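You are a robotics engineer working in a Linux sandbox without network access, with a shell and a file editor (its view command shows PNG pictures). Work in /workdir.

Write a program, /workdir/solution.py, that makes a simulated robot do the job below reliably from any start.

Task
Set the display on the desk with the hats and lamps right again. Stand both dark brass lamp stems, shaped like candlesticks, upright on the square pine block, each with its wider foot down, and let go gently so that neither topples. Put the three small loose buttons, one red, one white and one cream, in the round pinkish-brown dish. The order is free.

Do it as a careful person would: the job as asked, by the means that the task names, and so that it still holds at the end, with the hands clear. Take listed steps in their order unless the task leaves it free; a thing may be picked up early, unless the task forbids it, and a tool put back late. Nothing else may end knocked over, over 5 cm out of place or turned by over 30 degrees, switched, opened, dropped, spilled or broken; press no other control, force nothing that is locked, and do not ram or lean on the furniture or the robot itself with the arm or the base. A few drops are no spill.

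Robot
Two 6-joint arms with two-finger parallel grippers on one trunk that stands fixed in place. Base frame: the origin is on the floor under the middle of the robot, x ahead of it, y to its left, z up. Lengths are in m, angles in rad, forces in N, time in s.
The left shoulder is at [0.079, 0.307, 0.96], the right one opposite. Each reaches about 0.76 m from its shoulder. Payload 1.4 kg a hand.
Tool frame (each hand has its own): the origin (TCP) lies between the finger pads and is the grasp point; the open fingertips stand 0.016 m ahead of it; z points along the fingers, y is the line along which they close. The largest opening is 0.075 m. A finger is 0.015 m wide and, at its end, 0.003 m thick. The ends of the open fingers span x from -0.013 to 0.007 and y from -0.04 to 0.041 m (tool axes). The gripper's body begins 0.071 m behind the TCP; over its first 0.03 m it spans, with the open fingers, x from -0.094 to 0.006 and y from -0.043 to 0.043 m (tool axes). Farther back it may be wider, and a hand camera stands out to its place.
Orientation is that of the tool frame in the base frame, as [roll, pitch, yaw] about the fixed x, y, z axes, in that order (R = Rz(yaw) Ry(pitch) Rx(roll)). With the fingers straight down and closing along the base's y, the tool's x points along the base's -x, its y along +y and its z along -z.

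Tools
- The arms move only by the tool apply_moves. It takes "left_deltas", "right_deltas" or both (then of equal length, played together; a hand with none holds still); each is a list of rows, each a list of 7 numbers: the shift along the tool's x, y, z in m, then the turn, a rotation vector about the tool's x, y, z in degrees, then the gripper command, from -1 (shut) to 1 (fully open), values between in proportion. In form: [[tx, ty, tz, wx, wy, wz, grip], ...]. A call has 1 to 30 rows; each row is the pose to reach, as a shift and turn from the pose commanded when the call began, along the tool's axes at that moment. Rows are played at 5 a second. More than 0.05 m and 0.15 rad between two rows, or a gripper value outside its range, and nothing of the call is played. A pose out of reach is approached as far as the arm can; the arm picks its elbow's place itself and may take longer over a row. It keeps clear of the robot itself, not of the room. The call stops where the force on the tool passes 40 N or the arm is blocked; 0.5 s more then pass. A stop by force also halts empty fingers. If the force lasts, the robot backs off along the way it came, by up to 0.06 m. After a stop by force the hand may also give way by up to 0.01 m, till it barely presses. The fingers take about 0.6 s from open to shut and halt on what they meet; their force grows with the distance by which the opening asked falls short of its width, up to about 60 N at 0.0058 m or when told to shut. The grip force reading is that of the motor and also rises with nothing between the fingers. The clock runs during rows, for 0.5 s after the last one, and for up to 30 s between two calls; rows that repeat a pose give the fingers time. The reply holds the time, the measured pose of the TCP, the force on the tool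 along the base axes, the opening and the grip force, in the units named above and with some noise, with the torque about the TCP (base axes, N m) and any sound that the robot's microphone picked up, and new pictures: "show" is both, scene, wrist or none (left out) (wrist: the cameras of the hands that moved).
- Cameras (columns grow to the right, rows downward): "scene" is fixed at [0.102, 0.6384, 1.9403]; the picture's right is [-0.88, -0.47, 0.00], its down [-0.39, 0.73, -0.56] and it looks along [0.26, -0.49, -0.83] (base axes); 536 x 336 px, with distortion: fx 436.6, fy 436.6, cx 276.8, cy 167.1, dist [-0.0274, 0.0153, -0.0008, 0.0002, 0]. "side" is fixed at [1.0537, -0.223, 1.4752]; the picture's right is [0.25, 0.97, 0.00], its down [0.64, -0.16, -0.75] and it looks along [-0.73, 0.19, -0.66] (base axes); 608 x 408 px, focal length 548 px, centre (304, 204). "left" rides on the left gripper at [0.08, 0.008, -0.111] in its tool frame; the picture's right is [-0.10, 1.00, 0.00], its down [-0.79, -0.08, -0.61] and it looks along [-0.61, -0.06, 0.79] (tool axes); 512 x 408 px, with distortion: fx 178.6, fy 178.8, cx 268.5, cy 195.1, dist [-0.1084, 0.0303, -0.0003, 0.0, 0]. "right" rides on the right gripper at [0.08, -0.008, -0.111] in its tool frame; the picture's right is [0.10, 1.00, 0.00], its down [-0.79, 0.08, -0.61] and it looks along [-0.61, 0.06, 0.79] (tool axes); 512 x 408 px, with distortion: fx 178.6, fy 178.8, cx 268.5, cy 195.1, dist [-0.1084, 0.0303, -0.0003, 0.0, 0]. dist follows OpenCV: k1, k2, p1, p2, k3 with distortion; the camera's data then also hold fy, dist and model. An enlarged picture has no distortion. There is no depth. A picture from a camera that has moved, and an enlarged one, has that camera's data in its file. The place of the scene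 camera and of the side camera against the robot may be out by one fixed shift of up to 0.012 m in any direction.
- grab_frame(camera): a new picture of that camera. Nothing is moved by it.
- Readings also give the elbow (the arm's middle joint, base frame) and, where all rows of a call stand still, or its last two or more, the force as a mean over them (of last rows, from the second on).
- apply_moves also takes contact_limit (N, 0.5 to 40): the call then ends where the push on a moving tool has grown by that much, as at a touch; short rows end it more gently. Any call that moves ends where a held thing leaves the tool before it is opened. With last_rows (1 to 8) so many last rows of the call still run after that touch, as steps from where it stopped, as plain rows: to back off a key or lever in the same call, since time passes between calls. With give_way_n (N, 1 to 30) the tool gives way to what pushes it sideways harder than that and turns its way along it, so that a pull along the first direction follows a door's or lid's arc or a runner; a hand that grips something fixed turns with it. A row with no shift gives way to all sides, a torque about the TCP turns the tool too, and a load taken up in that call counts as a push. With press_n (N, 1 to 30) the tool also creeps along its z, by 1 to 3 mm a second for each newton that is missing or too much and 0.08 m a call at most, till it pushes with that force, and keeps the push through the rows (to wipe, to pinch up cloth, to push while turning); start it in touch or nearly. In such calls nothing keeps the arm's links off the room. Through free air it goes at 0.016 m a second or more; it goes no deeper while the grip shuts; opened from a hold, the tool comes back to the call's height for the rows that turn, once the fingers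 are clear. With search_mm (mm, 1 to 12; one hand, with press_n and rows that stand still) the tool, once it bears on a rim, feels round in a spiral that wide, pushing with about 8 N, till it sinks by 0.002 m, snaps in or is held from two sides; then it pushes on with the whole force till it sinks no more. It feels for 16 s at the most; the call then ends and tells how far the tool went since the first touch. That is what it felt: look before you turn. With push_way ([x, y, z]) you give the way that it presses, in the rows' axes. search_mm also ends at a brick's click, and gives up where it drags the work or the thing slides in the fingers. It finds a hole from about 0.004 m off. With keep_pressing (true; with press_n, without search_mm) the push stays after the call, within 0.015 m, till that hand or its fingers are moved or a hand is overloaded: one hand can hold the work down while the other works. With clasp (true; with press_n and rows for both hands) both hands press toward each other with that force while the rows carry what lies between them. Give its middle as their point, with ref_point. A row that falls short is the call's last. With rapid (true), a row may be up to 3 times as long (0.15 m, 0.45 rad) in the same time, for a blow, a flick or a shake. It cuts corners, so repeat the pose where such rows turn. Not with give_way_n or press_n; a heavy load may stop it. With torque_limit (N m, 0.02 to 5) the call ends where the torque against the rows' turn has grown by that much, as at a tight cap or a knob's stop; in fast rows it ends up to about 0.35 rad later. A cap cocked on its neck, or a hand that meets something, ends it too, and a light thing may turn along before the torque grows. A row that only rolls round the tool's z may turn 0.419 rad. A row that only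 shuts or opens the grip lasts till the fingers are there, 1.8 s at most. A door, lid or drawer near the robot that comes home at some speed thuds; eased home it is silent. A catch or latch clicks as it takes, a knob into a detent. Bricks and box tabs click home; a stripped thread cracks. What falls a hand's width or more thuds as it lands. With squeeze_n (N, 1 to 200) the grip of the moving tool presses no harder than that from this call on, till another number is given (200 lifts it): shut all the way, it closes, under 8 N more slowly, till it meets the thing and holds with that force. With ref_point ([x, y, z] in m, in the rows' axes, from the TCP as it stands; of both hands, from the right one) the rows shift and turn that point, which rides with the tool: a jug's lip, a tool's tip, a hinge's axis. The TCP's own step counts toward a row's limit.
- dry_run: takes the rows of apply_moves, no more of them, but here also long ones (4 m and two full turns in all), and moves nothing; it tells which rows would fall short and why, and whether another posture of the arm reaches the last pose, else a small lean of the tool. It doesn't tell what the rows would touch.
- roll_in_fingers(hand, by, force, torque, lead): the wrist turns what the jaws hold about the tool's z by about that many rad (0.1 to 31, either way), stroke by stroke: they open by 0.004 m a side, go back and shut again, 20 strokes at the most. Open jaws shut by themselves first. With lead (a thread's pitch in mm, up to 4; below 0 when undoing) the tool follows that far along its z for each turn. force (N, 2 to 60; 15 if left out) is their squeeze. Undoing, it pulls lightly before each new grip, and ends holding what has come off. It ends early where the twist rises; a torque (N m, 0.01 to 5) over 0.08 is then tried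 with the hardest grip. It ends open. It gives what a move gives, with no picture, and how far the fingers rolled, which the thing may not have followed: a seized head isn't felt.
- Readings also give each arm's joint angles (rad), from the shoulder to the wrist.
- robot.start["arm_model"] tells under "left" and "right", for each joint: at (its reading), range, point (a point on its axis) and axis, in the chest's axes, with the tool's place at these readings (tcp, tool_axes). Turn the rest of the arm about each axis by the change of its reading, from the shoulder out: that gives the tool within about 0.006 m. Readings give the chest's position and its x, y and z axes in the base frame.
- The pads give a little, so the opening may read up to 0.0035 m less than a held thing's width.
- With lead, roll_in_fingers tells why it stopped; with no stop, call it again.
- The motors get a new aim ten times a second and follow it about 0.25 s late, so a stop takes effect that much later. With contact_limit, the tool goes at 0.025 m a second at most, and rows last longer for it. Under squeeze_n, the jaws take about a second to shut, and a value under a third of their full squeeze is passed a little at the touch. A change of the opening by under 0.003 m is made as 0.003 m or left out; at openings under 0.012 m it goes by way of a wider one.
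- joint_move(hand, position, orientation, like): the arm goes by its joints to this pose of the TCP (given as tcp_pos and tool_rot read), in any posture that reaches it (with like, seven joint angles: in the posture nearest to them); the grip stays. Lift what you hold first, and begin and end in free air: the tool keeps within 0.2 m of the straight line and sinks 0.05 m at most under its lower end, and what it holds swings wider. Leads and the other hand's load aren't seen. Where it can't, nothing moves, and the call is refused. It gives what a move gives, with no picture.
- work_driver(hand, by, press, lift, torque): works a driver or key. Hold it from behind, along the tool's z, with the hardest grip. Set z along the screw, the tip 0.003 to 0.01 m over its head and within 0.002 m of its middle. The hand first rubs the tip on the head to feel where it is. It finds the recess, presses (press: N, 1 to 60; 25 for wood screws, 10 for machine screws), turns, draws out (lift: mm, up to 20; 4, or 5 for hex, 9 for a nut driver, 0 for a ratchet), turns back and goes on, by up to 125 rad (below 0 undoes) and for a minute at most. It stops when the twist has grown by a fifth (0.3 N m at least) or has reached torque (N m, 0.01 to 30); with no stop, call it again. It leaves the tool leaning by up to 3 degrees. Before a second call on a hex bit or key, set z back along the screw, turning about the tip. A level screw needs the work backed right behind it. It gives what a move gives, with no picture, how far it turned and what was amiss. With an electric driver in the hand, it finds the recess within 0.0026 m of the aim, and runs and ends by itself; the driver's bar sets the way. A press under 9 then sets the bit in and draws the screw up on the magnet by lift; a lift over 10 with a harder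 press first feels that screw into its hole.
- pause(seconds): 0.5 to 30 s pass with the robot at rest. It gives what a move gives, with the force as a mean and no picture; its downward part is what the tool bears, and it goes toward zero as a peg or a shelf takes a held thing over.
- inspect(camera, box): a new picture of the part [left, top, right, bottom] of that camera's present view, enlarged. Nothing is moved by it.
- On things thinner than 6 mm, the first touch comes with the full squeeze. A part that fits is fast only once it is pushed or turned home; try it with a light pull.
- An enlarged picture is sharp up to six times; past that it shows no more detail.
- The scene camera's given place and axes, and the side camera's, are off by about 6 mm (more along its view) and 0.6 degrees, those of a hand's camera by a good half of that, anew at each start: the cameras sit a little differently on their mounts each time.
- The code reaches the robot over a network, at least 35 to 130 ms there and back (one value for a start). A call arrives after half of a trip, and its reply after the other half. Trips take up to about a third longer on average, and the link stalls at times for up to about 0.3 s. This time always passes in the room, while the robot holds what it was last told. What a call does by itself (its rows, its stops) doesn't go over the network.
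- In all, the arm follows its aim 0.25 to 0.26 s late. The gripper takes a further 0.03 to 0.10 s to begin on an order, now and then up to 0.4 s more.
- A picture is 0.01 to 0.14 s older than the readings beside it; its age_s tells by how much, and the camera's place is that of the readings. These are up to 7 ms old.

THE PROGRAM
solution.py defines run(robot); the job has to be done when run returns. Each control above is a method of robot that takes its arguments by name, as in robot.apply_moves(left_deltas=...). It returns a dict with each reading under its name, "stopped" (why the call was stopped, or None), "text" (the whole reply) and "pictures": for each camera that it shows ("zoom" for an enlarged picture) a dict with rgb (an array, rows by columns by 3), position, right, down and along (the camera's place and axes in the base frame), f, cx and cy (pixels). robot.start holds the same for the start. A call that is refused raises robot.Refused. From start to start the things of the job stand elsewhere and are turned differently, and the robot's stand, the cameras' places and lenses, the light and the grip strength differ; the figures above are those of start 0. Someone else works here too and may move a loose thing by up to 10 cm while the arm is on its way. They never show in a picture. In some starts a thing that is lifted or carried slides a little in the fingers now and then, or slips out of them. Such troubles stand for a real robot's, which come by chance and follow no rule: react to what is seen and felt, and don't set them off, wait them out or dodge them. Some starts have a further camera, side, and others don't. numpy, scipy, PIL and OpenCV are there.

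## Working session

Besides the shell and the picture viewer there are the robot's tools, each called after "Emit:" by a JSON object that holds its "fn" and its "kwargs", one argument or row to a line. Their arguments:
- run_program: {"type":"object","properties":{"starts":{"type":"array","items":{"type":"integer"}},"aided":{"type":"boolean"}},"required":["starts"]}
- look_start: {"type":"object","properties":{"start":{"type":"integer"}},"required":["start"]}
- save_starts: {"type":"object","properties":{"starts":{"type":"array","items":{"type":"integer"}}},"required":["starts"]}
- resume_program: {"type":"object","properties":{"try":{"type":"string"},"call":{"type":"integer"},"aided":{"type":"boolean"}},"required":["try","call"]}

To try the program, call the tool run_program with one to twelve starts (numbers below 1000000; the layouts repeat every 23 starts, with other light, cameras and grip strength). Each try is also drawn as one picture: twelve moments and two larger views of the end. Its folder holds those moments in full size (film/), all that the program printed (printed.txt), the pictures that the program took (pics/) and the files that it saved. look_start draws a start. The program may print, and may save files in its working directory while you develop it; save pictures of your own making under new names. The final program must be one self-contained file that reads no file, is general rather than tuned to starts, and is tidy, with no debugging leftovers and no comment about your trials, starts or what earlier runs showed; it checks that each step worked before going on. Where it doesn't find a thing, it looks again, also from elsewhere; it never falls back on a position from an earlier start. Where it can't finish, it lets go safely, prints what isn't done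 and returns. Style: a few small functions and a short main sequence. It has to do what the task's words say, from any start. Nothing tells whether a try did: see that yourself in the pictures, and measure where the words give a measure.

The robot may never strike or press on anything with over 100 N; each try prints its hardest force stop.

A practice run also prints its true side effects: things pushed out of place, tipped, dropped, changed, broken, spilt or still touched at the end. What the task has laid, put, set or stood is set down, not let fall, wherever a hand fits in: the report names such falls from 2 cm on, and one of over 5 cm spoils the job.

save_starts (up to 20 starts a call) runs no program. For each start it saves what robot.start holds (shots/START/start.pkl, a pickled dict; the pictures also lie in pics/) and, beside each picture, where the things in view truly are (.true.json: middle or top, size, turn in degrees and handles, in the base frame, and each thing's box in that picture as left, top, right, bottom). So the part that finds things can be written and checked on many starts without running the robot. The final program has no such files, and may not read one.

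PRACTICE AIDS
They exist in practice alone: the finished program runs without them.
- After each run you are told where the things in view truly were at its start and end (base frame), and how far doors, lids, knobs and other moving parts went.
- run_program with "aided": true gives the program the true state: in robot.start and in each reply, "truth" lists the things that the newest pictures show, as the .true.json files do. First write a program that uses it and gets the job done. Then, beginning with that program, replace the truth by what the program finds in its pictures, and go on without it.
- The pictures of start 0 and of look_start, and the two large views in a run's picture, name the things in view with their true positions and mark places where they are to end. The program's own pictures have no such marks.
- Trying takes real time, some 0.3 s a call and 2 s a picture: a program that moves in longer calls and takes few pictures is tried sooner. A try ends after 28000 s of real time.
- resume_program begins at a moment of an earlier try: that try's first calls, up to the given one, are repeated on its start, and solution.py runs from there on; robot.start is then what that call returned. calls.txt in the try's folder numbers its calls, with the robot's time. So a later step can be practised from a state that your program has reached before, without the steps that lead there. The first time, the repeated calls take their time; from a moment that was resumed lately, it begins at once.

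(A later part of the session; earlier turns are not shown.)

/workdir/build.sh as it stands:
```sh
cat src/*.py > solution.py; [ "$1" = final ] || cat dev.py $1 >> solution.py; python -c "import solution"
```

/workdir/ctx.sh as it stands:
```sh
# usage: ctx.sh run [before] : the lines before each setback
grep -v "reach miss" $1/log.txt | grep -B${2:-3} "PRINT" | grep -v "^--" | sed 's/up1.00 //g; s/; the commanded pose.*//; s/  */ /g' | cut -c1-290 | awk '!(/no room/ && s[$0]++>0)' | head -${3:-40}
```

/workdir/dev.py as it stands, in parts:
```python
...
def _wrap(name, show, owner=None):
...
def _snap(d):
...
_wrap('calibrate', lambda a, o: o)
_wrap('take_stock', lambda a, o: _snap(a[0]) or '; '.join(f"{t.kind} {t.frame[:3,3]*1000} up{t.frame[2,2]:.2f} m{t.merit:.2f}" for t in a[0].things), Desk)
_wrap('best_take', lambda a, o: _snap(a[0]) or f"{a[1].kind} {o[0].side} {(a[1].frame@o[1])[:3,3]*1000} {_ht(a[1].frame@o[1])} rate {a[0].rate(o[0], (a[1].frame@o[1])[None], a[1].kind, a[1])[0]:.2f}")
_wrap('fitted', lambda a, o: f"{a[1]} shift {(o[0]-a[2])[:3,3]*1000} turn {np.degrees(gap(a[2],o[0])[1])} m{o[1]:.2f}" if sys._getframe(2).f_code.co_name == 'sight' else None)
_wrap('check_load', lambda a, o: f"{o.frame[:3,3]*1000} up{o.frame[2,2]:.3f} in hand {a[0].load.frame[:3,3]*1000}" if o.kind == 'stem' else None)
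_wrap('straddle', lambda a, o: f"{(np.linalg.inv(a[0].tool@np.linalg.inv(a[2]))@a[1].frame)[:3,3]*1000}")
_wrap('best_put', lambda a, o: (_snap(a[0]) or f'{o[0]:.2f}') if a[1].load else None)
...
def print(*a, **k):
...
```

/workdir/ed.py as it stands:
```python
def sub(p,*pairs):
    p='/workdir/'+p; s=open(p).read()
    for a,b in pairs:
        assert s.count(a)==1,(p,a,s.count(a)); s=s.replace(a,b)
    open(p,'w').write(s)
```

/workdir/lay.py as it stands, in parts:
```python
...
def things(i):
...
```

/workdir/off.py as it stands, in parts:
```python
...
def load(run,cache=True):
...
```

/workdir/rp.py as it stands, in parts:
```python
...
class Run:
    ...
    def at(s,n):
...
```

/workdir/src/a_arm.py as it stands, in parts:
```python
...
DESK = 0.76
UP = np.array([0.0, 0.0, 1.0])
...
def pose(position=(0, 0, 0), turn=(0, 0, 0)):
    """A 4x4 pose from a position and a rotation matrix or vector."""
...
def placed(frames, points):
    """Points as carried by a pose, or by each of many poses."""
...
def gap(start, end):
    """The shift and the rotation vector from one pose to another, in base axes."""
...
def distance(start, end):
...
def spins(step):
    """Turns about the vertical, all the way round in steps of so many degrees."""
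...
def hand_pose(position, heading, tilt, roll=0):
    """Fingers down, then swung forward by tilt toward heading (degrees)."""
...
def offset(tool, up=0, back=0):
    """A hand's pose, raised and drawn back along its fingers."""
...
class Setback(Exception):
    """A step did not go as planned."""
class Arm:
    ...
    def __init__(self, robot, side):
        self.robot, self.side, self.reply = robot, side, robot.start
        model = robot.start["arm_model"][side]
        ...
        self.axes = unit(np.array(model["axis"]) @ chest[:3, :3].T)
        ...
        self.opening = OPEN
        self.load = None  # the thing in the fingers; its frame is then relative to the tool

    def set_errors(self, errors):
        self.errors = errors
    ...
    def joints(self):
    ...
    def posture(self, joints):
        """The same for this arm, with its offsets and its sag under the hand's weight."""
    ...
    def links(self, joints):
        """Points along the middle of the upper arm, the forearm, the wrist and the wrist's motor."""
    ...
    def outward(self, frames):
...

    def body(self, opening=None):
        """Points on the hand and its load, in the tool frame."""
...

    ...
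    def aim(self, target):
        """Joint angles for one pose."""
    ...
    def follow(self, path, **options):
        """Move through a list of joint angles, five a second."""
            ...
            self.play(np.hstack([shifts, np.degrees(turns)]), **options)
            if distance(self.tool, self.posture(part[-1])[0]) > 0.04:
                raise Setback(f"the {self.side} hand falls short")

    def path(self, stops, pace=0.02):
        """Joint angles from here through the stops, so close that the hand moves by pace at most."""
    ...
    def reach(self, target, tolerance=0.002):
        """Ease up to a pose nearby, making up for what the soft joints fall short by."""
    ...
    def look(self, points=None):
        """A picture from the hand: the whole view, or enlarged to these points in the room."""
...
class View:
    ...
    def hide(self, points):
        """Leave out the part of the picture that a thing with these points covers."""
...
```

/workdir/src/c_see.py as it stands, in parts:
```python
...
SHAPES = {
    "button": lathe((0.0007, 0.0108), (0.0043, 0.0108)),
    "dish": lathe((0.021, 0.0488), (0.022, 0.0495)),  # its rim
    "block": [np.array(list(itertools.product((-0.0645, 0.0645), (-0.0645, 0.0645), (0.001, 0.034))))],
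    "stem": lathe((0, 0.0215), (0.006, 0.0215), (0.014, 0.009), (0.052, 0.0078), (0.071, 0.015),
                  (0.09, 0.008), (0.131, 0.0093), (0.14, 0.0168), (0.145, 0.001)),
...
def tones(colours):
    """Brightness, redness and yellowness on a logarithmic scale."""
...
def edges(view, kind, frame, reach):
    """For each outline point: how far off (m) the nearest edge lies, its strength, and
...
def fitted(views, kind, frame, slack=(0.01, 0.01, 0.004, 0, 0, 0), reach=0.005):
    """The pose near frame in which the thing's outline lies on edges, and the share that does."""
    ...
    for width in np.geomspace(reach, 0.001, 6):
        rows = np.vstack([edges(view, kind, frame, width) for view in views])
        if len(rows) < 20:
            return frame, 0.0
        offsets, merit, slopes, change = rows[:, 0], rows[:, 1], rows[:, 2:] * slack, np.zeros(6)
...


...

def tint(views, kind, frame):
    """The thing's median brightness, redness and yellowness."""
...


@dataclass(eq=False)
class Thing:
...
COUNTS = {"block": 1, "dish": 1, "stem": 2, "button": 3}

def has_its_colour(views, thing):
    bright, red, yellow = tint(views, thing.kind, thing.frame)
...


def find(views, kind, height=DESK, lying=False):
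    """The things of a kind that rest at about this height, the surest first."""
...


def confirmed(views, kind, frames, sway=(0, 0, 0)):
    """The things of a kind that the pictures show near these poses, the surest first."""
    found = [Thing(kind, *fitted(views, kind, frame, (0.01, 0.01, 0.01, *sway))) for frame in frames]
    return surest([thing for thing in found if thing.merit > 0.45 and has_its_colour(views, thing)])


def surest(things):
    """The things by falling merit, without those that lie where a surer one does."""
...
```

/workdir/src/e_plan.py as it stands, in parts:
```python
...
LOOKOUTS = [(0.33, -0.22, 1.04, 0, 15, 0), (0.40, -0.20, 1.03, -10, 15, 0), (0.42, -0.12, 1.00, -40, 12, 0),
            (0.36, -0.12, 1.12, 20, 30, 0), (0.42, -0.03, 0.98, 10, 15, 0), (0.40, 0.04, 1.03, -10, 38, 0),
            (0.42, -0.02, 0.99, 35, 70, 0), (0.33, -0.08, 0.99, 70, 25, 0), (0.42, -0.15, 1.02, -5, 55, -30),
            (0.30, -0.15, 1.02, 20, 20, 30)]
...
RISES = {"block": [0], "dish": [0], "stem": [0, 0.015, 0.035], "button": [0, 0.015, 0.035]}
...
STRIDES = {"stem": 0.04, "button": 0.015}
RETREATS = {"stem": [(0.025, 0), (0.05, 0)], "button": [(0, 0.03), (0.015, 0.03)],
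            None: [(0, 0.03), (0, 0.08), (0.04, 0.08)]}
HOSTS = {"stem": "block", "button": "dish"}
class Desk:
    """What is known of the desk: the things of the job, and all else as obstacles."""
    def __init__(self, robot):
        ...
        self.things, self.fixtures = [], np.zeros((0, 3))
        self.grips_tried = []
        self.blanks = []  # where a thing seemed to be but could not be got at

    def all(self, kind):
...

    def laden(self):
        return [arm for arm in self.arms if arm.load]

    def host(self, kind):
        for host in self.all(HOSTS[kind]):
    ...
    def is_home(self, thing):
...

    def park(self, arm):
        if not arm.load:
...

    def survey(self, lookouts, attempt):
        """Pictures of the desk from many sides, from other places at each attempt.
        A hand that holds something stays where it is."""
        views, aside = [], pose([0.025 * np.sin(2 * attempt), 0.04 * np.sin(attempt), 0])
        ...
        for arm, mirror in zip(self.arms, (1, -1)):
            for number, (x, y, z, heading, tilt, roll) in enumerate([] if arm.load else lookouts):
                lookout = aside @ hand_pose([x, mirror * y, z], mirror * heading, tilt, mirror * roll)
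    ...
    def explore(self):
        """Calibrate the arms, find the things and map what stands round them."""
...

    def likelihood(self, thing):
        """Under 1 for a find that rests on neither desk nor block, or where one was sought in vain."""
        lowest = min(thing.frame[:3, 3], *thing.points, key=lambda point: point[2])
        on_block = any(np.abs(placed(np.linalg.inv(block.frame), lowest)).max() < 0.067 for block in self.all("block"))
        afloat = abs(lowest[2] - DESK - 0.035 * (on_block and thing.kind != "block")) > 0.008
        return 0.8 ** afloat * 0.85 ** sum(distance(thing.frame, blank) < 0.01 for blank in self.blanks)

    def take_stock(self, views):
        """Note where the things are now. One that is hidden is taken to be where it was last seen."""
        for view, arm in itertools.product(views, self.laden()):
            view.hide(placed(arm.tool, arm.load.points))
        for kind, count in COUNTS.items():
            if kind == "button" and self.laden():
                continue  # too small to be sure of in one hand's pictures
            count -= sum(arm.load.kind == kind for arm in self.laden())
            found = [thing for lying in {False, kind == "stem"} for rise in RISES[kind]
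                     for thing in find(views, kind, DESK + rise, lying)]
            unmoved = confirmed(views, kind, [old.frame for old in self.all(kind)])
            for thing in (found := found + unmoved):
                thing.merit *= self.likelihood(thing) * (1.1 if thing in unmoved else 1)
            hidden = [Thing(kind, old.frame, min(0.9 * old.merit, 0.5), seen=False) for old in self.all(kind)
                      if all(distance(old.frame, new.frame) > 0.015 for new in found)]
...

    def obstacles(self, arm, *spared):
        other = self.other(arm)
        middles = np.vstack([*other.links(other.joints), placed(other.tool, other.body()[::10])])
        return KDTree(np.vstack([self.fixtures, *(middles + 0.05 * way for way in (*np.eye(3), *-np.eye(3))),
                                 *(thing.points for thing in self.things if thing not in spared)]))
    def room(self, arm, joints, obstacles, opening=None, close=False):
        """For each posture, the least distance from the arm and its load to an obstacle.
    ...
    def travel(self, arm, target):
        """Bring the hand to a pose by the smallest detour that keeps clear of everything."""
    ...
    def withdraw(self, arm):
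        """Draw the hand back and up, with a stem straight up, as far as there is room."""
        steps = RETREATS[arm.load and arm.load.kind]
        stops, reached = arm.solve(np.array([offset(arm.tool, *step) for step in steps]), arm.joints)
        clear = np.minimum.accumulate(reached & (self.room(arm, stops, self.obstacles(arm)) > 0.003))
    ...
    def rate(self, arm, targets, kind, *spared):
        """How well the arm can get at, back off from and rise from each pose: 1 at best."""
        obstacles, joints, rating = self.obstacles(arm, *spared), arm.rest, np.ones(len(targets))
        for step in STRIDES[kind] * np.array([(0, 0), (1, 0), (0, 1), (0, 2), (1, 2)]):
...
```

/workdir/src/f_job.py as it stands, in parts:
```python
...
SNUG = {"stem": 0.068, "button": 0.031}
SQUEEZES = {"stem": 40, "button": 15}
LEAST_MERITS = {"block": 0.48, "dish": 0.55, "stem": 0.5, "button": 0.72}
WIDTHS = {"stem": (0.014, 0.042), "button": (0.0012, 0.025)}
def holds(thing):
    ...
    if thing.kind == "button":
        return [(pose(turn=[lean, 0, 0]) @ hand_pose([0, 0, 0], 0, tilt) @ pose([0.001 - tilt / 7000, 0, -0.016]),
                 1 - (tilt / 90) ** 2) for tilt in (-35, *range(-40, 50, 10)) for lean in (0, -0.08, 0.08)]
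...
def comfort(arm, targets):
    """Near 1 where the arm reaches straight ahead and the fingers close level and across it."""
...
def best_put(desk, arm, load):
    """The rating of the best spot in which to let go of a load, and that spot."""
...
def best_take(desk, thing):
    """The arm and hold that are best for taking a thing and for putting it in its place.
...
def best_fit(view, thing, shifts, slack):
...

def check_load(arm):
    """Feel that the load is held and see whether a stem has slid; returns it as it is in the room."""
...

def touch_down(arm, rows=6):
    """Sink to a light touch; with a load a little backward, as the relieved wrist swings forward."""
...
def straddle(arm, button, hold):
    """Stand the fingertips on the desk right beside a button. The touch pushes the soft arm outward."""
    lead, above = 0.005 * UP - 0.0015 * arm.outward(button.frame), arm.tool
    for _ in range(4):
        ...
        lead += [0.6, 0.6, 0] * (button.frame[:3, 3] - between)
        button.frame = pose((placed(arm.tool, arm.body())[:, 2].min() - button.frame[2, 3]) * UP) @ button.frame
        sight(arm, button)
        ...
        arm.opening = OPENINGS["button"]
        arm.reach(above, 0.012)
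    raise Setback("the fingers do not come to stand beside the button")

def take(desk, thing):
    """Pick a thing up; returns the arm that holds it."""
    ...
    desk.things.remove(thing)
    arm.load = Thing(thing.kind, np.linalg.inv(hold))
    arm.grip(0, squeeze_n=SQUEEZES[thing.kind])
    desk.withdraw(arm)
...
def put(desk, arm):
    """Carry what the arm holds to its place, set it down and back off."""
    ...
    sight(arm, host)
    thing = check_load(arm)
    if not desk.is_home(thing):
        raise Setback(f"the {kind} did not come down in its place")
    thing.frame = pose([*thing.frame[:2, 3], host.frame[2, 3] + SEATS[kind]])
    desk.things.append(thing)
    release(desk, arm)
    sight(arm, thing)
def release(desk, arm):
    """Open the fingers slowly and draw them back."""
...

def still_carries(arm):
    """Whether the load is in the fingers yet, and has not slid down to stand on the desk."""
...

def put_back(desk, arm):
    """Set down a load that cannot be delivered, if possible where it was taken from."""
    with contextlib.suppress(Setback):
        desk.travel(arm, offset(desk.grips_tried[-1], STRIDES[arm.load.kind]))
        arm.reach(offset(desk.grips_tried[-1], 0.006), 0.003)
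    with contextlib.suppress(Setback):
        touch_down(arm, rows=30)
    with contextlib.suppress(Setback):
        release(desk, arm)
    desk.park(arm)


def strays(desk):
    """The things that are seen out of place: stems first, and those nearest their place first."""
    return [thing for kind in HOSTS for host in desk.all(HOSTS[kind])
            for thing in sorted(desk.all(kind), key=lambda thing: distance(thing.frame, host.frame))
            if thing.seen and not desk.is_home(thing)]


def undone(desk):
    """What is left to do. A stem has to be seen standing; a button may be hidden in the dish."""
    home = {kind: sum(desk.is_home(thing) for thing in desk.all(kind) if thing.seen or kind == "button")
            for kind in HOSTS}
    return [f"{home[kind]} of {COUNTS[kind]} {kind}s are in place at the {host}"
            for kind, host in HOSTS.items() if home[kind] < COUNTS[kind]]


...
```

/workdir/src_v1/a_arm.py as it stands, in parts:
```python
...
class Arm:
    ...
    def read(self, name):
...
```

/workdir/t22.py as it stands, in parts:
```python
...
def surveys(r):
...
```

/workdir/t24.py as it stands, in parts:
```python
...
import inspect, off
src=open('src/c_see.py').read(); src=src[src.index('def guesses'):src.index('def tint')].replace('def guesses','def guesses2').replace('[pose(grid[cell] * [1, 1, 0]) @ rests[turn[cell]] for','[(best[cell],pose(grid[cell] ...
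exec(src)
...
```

```bash
cd /workdir; cp -r src src_v2; python - <<'E'
from ed import sub
def between(path,a,b,new):
    s=open(path).read(); i=s.index(a); j=s.index(b,i) if b else len(s); open(path,'w').write(s[:i]+new+s[j:])
sub('src/a_arm.py',('[0]) > 0.04:','[0]) > 0.065:'),
("        self.load = None  # the thing in the fingers; its frame is then relative to the tool\n",
 "        self.load = None  # the thing in the fingers; its frame is then relative to the tool\n        self.origin = None  # where the load was taken from\n"))
between('src/c_see.py','def tint(','@dataclass','''def tint(views, kind, frame, scale):
    """The median tones on a thing (scale under 1) or round it (over 1)."""
    points = np.vstack([scale * piece + (1 - scale) * piece.mean(axis=0) for piece in SHAPES[kind]])
    colours = [seen[0][seen[1]] for seen in (view.colours(placed(frame, points)[None]) for view in views)]
    return np.median(tones(np.vstack([*colours, np.zeros(3)])), axis=0)


def likeness(views, kind, frame):
    """How well the colours at a place suit a thing of this kind, from 0 to 1."""
    bright, red, yellow = tint(views, kind, frame, 0.6)
    if kind == "button" and bright > 4.3 and red < 0.6:
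        return min(1, 0.7 + 0.65 * (tint(views, kind, frame, 1.45)[1] - red))
    return {"button": red > 1.8, "stem": yellow > 0.25, "dish": bright > 3.5 and red > 0.2, "block": bright > 3.5}[kind]


''')
between('src/c_see.py','def has_its_colour','def find(','')
sub('src/c_see.py',
('''    found = [Thing(kind, *fitted(views, kind, frame, (0.01, 0.01, 0.01, *sway))) for frame in frames]
    return surest([thing for thing in found if thing.merit > 0.45 and has_its_colour(views, thing)])
''','''    fits = [fitted(views, kind, frame, (0.01, 0.01, 0.01, *sway)) for frame in frames]
    found = [Thing(kind, frame, merit * likeness(views, kind, frame)) for frame, merit in fits]
    return surest([thing for thing in found if thing.merit > (0.555 if kind == "stem" else 0.48)])
'''),
('''        rows = np.vstack([edges(view, kind, frame, width) for view in views])
        if len(rows) < 20:
''','''        rows = np.vstack(per_view := [edges(view, kind, frame, width) for view in views])
        if len(rows) < 20 or np.mean([len(part) > 0 for part in per_view]) < 0.4:
'''))
between('src/e_plan.py','    def laden(','    def host(','')
between('src/e_plan.py','    def park(','    def survey(','''    def height(self, thing):
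        """How far the thing is above the desk or the block."""
        lowest = min(thing.frame[:3, 3], *thing.points, key=lambda point: point[2])
        on_block = any(np.abs(placed(np.linalg.inv(block.frame), lowest)[:2]).max() < 0.067
                       for block in self.all("block") if thing.kind != "block")
        return lowest[2] - DESK - 0.035 * on_block

    def park(self, arm):
        with contextlib.suppress(Setback):
            self.travel(arm, arm.posture(arm.rest)[0])

''')
between('src/e_plan.py','    def likelihood(','    def obstacles(','''    def likelihood(self, thing):
        """Under 1 for a find that rests on neither desk nor block, or where one was sought in vain."""
        vain = sum(distance(thing.frame, blank) < 0.015 for blank in self.blanks)
        return 0.8 ** (abs(self.height(thing)) > 0.008) * 0.85 ** vain

    def take_stock(self, views):
        """Note where the things are now. One that is hidden is taken to be where it was last seen."""
        for kind, count in COUNTS.items():
            unmoved = confirmed(views, kind, [old.frame for old in self.all(kind)])
            found = unmoved + [thing for lying in {False, kind == "stem"} for rise in RISES[kind]
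                               for thing in find(views, kind, DESK + rise, lying)]
            for thing in found:
                thing.merit *= self.likelihood(thing) * (1.1 if thing in unmoved else 1)
            hidden = [Thing(kind, old.frame, 0.4, seen=False) for old in self.all(kind)
                      if all(distance(old.frame, new.frame) > 0.015 for new in found)]
            found = surest(found + hidden)[:count]
            self.things = [thing for thing in self.things if thing.kind != kind] + found
            for view, thing in itertools.product(views, found if kind == "stem" else []):
                view.hide(thing.points)

''')
sub('src/e_plan.py',
('''at each attempt.
        A hand that holds something stays where it is."""''','''at each attempt."""'''),
('enumerate([] if arm.load else lookouts)','enumerate(lookouts)'),
('[(0.025, 0), (0.05, 0)]','[(0.035, 0), (0.055, 0)]'))
between('src/f_job.py','def check_load(','def touch_down(','''def feels_load(arm):
    least, most = WIDTHS[arm.load.kind]
    return least < arm.width < most


def check_load(arm):
    """Feel that the load is held, and see how far a stem has slid down."""
    thing = arm.carried()
    if not feels_load(arm):
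        raise Setback(f"the {thing.kind} is not in the fingers")
    if thing.kind == "stem":
        frame, merit = best_fit(arm.look(thing.points - 0.02 * UP), thing, np.outer(range(6), -0.008 * UP),
                                (0.0015, 0.0015, 0.002, 0, 0, 0))
        if merit < 0.5:
            raise Setback("the stem has shifted in the fingers")
        if thing.frame[2, 3] - frame[2, 3] > 0.005:
            arm.load.frame = np.linalg.inv(arm.tool) @ frame


''')
between('src/f_job.py','def still_carries(','def strays(','''def put_back(desk, arm):
    """Set a load down without delivering it: where it is if that is low, else where it came from."""
    with contextlib.suppress(Setback):
        check_load(arm)
    with contextlib.suppress(Setback):
        if feels_load(arm) and desk.height(arm.carried()) > 0.015:
            target = arm.origin @ np.linalg.inv(arm.load.frame)
            desk.travel(arm, offset(target, STRIDES[arm.load.kind]))
            arm.reach(offset(target, 0.006), 0.003)
    with contextlib.suppress(Setback):
        if feels_load(arm):
            touch_down(arm, rows=25)
    release(desk, arm)


def recover(desk):
    """After a setback, empty the hands and bring them into free air."""
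    for arm in desk.arms:
        with contextlib.suppress(Setback):
            if arm.load:
                put_back(desk, arm)
            elif desk.room(arm, arm.joints[None], desk.obstacles(arm)) < 0.025:
                desk.withdraw(arm)


''')
E
```

```text
(no output)
```

```bash
cd /workdir; cat >> ed.py <<'E'
def between(path,a,b,new):
    s=open(path).read(); i=s.index(a); j=s.index(b,i) if b else len(s); open(path,'w').write(s[:i]+new+s[j:])
E
python - <<'E'
from ed import sub,between
sub('src/a_arm.py',('''    def body(self''','''    def carried(self):
        """The load as it is in the room."""
        return Thing(self.load.kind, self.tool @ self.load.frame)

    def body(self'''))
sub('src/e_plan.py',('''    def height(''','''    def at_home(self, kind):
        """How many are in place. Stems have to be seen there; buttons may hide each other in the dish."""
        seen = [thing for thing in self.all(kind) if thing.seen]
        astray = sum(thing.merit > 0.65 and not self.is_home(thing) for thing in seen)
        return min(max(sum(map(self.is_home, seen)), self.dished * (kind == "button")), COUNTS[kind] - astray)

    def height('''),
('''        self.grips_tried = []
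''','''        self.dished = 0  # how many buttons have been let go in the dish
        self.grips_tried = []
'''))
between('src/f_job.py','def strays(',None,'''def strays(desk, kind):
    """The things of a kind that are seen out of place, those nearest their place first."""
    found = [thing for thing in desk.all(kind) if thing.seen and not desk.is_home(thing) and desk.all(HOSTS[kind])]
    return sorted(found[:COUNTS[kind] - desk.at_home(kind)],
                  key=lambda thing: distance(thing.frame, desk.host(kind).frame))


def undone(desk):
    return [f"{desk.at_home(kind)} of {COUNTS[kind]} {kind}s are in place at the {host}"
            for kind, host in HOSTS.items() if desk.at_home(kind) < COUNTS[kind]]


def run(robot):
    desk = Desk(robot)
    desk.explore()
    for attempt in range(ATTEMPTS):
        todo = strays(desk, "stem") + strays(desk, "button")
        try:
            for thing in todo[::-1] if attempt % 4 == 3 else todo:
                put(desk, take(desk, thing))
        except Setback as setback:
            print(f"Looking again: {setback}")
            recover(desk)
        desk.take_stock(desk.survey(LOOKOUTS[attempt % 2::2], attempt))
        if not undone(desk):
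            return
    print("Not done: only", " and ".join(undone(desk)))
''')
sub('src/f_job.py',
('SEATS = ','ATTEMPTS = 14\nSEATS = '),
('"stem": 0.5, "button"','"stem": 0.57, "button"'),
('''    thing = check_load(arm)
    if not desk.is_home(thing):
''','''    check_load(arm)
    if not desk.is_home(thing := arm.carried()):
'''),
('''    desk.things.append(thing)
''','''    desk.dished = desk.at_home("button") + (kind == "button")
    desk.things.append(thing)
'''),
('    arm.load = Thing(thing.kind, np.linalg.inv(hold))\n','    arm.load, arm.origin = Thing(thing.kind, np.linalg.inv(hold)), thing.frame\n'),
('pose([0.001 - tilt / 7000, 0, -0.016])','pose([0.002 - tilt / 8000, 0, -0.016])'),
('placed(arm.tool, arm.body())[:, 2].min()','placed(arm.tool, FINGERTIPS)[:, 2].min()'),
('SQUEEZES = ','FINGERTIPS = list(itertools.product((-0.0055, 0.0035), (-0.017, 0.017), [0.016]))\nSQUEEZES = '))
sub('dev.py',
('''_wrap('fitted', lambda a, o: f"{a[1]} shift {(o[0]-a[2])[:3,3]*1000} turn {np.degrees(gap(a[2],o[0])[1])} m{o[1]:.2f}" if sys._getframe(2).f_code.co_name == 'sight' else None)
''','''_wrap('best_fit', lambda a, o: f"{sys._getframe(2).f_code.co_name} {a[1].kind} shift {(o[0]-a[1].frame)[:3,3]*1000} m{o[1]:.2f}")
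'''),
('''_wrap('check_load', lambda a, o: f"{o.frame[:3,3]*1000} up{o.frame[2,2]:.3f} in hand {a[0].load.frame[:3,3]*1000}" if o.kind == 'stem' else None)\n''',''),
("""lambda a, o: _snap(a[0]) or '; '.join(""","""lambda a, o: _snap(a[0]) or f'{len(a[1])}v ' + '; '.join("""))
E
sh build.sh; grep -n "laden\|has_its\|still_carries" src/*; for s in 1 7 21 13 4; do echo == $s; sh ctx.sh runs/013_start$s 2 40 | sed 's/take_stock.*dish[^;]*;/ stock/' | cut -c1-260; done
```

```text
== 1
 straddle [-1.3 -0.8 -3.4] (18s)
141 269s take/grip r 3 [ 575.2 -147.5 777.8] h35 t31.7 l-4.3 w0.0 g44 [0 0 0] stopped in row 1 (right hand): the held thing left the tool
PRINT Looking again: stopped in row 1 (right hand): the held thing left the tool
222 true eam button [ 451. -108. 769.] tilt 15
  stock stem [392. 32.4 794. ] m0.76; stem [468.5 33.7 794.1] m0.75; button [451.3 -76.4 764. ] m0.73; button [456.8 -98.4 765.3] m0.67; button [ 625.3 -132.8 762.5] m0.58 (28s)
PRINT Looking again: there is no room to take the button
== 7
87 166s take/grip l 3 [ 412.7 -226.7 843.4] h-100 t60.2 l0.4 w32.6 g36 [-1 2 1] 
88 168s take/withdraw l 7 [ 407.4 -218. 853.4] h-99 t57.0 l-3.3 w32.6 g36 [ 0 0 -5] 
PRINT Looking again: the left hand falls short
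184 true ite button [ 533. -198. 769.] tilt 16
  stock stem [489.9 -19.4 794.9] m0.79; stem [420.7 -21.4 796. ] m0.78; button [ 516.5 -189.3 766.4] m0.94; button [ 648.8 -197. 755.2] m0.70; button [ 539.9 -200.5 764.1] m0.69 (30s)
PRINT Looking again: there is no room to take the button
== 21
72 139s release/withdraw l 13 [518. 82.1 961.7] h-25 t46.7 l-1.1 w67.7 g0 [ 0 0 -2] 
73 true brass stem [560. 54. 868.] tilt 0
PRINT Looking again: there is no room to take the stem
== 13
122 239s take/grip r 3 [ 612.2 -143.7 774.8] h-15 t31.3 l0.4 w16.0 g14 [-7 -2 4] 
123 241s take/withdraw r 7 [ 595. -145.4 776.7] h-15 t30.0 l-0.3 w0.0 g19 [0 0 0] stopped in row 5 (right hand): the held thing left the tool
PRINT Looking again: stopped in row 5 (right hand): the held thing left the tool
== 4
109 234s take/travel r 15 [ 413.1 -205.9 822.2] h-35 t-0.3 l0.2 w38.0 g0 [-1 0 0] 
110 true ite button [ 482. -246. 762.] tilt 0
PRINT Looking again: the button is not seen where it was
```

```bash
cd /workdir; python - <<'E'
from ed import sub,between
between('src/e_plan.py','RETREATS = ','HOSTS = ','')
sub('src/e_plan.py',('''        """Draw the hand back and up, with a stem straight up, as far as there is room."""
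        steps = RETREATS[arm.load and arm.load.kind]
''','''        """Lift the hand and, unless it holds a stem, draw it back, as far as there is room."""
        steps = [(0.022, 0), (0.022, 0.03), (0.022, 0.08), (0.05, 0.08)]
        if arm.load:
            steps = [(0.035, 0), (0.055, 0)] if arm.load.kind == "stem" else steps[:2]
'''))
sub('src/f_job.py',('''        arm.reach(above, 0.012)
''','''        arm.follow(arm.path([arm.aim(offset(arm.tool, 0.022, back)) for back in (0, 0.025)]))
'''),('lead, above = 0.005 * UP - 0.0015 * arm.outward(button.frame), arm.tool','lead = 0.005 * UP - 0.0015 * arm.outward(button.frame)'))
E
sh build.sh; cat > t49.py <<'E'
from rp import *
np.set_printoptions(precision=2)
TILTS=(-30,-15,0,20,35,50,60,70)
for run in sys.argv[1:]:
    r=Run('runs/'+run); d=r.at(10**6); first=max([t for t in d.all('stem') if d.is_home(t)],key=lambda t:t.frame[0,3]); d=r.at(r.snaps[0]['n']); st=min(d.all('stem'),key=lambda t:t.frame[1,3]); d.things=[t for t in d.things if t.kind!='stem']+[first,st]
    for arm,deep in ((d.arms[0],(.045,0,.04)),(d.arms[0],(.02,0,.025)),(d.arms[1],(.045,0,.04))):
        H=[hand_pose([0,0,.14],0,t)@pose(deep) for t in TILTS]
        print(run[9:],arm.side[0],deep[0],np.array([(d.rate(arm,T:=st.frame@spins(5)@h,'stem',st)*comfort(arm,T)).max() for h in H]), np.array([best_put(d,arm,Thing('stem',np.linalg.inv(h)))[0] for h in H]) if arm is d.arms[0] else '')
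E
(OMP_NUM_THREADS=1 python t49.py 013_start{5,7,17} > o1.txt &  OMP_NUM_THREADS=1 python t49.py 013_start{20,21,22} > o2.txt; wait); cat o1.txt o2.txt | sed 's/0\. /./g; s/0\././g; s/  */ /g'
```

```text
5 r .045 [.86 .83 . .93 .95 .96 .97 .92] [. . . .83 .84 .84 .84 .8 ]
5 r .02 [.85 .86 . .94 .95 .96 .97 .98] [.08 . . .69 .84 .85 .85 .84]
5 l .045 [. . . . . . . .18] 
7 r .045 [.86 .88 .97 .97 .97 .97 .97 .92] [.14 . . .83 .84 .84 .84 .8 ]
7 r .02 [.86 .87 .94 .97 .97 .97 .97 .97] [.63 . . .82 .84 .84 .84 .84]
7 l .045 [. . . . .05 .42 .53 .44] 
17 r .045 [.86 .86 .98 .98 .98 .98 .98 .92] [. . . .82 .84 .84 .84 .81]
17 r .02 [.86 .86 .78 .98 .98 .98 .98 .98] [. . . .72 .84 .84 .84 .84]
17 l .045 [. . . . . .54 .49 .47] 
20 r .045 [.86 .85 .97 .97 .97 .97 .98 .93] [. . . .82 .83 .83 .83 .79]
20 r .02 [.86 .86 .77 .98 .98 .98 .98 .98] [.1 . . .77 .83 .83 .83 .82]
20 l .045 [. . . . . . . .29] 
21 r .045 [.86 .87 .95 .95 .96 .97 .97 .92] [. . . . .84 .85 .85 .81]
21 r .02 [.86 .87 .75 .97 .97 .97 .98 .98] [. . . . .78 .85 .85 .84]
21 l .045 [........] 
22 r .045 [.85 .84 .96 .96 .96 .96 .96 .91] [. . . .78 .84 .84 .84 .82]
22 r .02 [.85 .85 . .97 .97 .97 .97 .97] [. . . . .84 .85 .85 .84]
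22 l .045 [. . . . . .03 .6 .37] 
```

```bash
cd /workdir; python - <<'E'
from ed import sub,between
sub('src/e_plan.py',('''    def obstacles(self, arm, *spared):
        other = self.other(arm)
        middles = np.vstack([*other.links(other.joints), placed(other.tool, other.body()[::10])])
''','''    def obstacles(self, arm, spared=(), parked=False):
        """All that an arm has to keep clear of, with the other arm as it is or as it will be when parked."""
        other = self.other(arm)
        joints = other.rest if parked else other.joints
        middles = np.vstack([*other.links(joints), placed(other.posture(joints)[0], other.body()[::10])])
'''),('self.obstacles(arm, *spared), arm.rest','self.obstacles(arm, spared, parked=True), arm.rest'))
E
sh build.sh; OMP_NUM_THREADS=1 python - <<'E'
from t22 import *
for run in ('013_start17','013_start7'):
    r=Run('runs/'+run); ns=surveys(r)[-1][-14:]; views=[r.view(n) for n in ns]; d=r.at(ns[0]); d.take_stock(views)
    print([(t.kind,round(t.merit,2),t.seen) for t in d.things],undone(d),len(strays(d,'button'))); d.dished=3; print(undone(d),len(strays(d,'button')))
    d=r.at(0); d.dished=0; print(best_take(d,strays(d,'stem')[1])[0].side)
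E
```

```text
[('block', np.float64(0.82), True), ('dish', np.float64(0.77), True), ('stem', np.float64(0.82), True), ('stem', np.float64(0.78), True), ('button', np.float64(0.75), True), ('button', np.float64(0.65), True), ('button', np.float64(0.64), True)] ['2 of 3 buttons are in place at the dish'] 1
['2 of 3 buttons are in place at the dish'] 1
right
[('block', np.float64(0.8), True), ('dish', np.float64(0.76), True), ('stem', np.float64(0.81), True), ('stem', np.float64(0.8), True), ('button', np.float64(0.95), True), ('button', np.float64(0.76), True), ('button', np.float64(0.68), True)] [] 0
[] 0
right
```

```bash
cd /workdir; sed -i 's/thing.merit > 0.65 and/thing.merit > 0.67 and/' src/e_plan.py; sh build.sh
```

```text
(no output)
```

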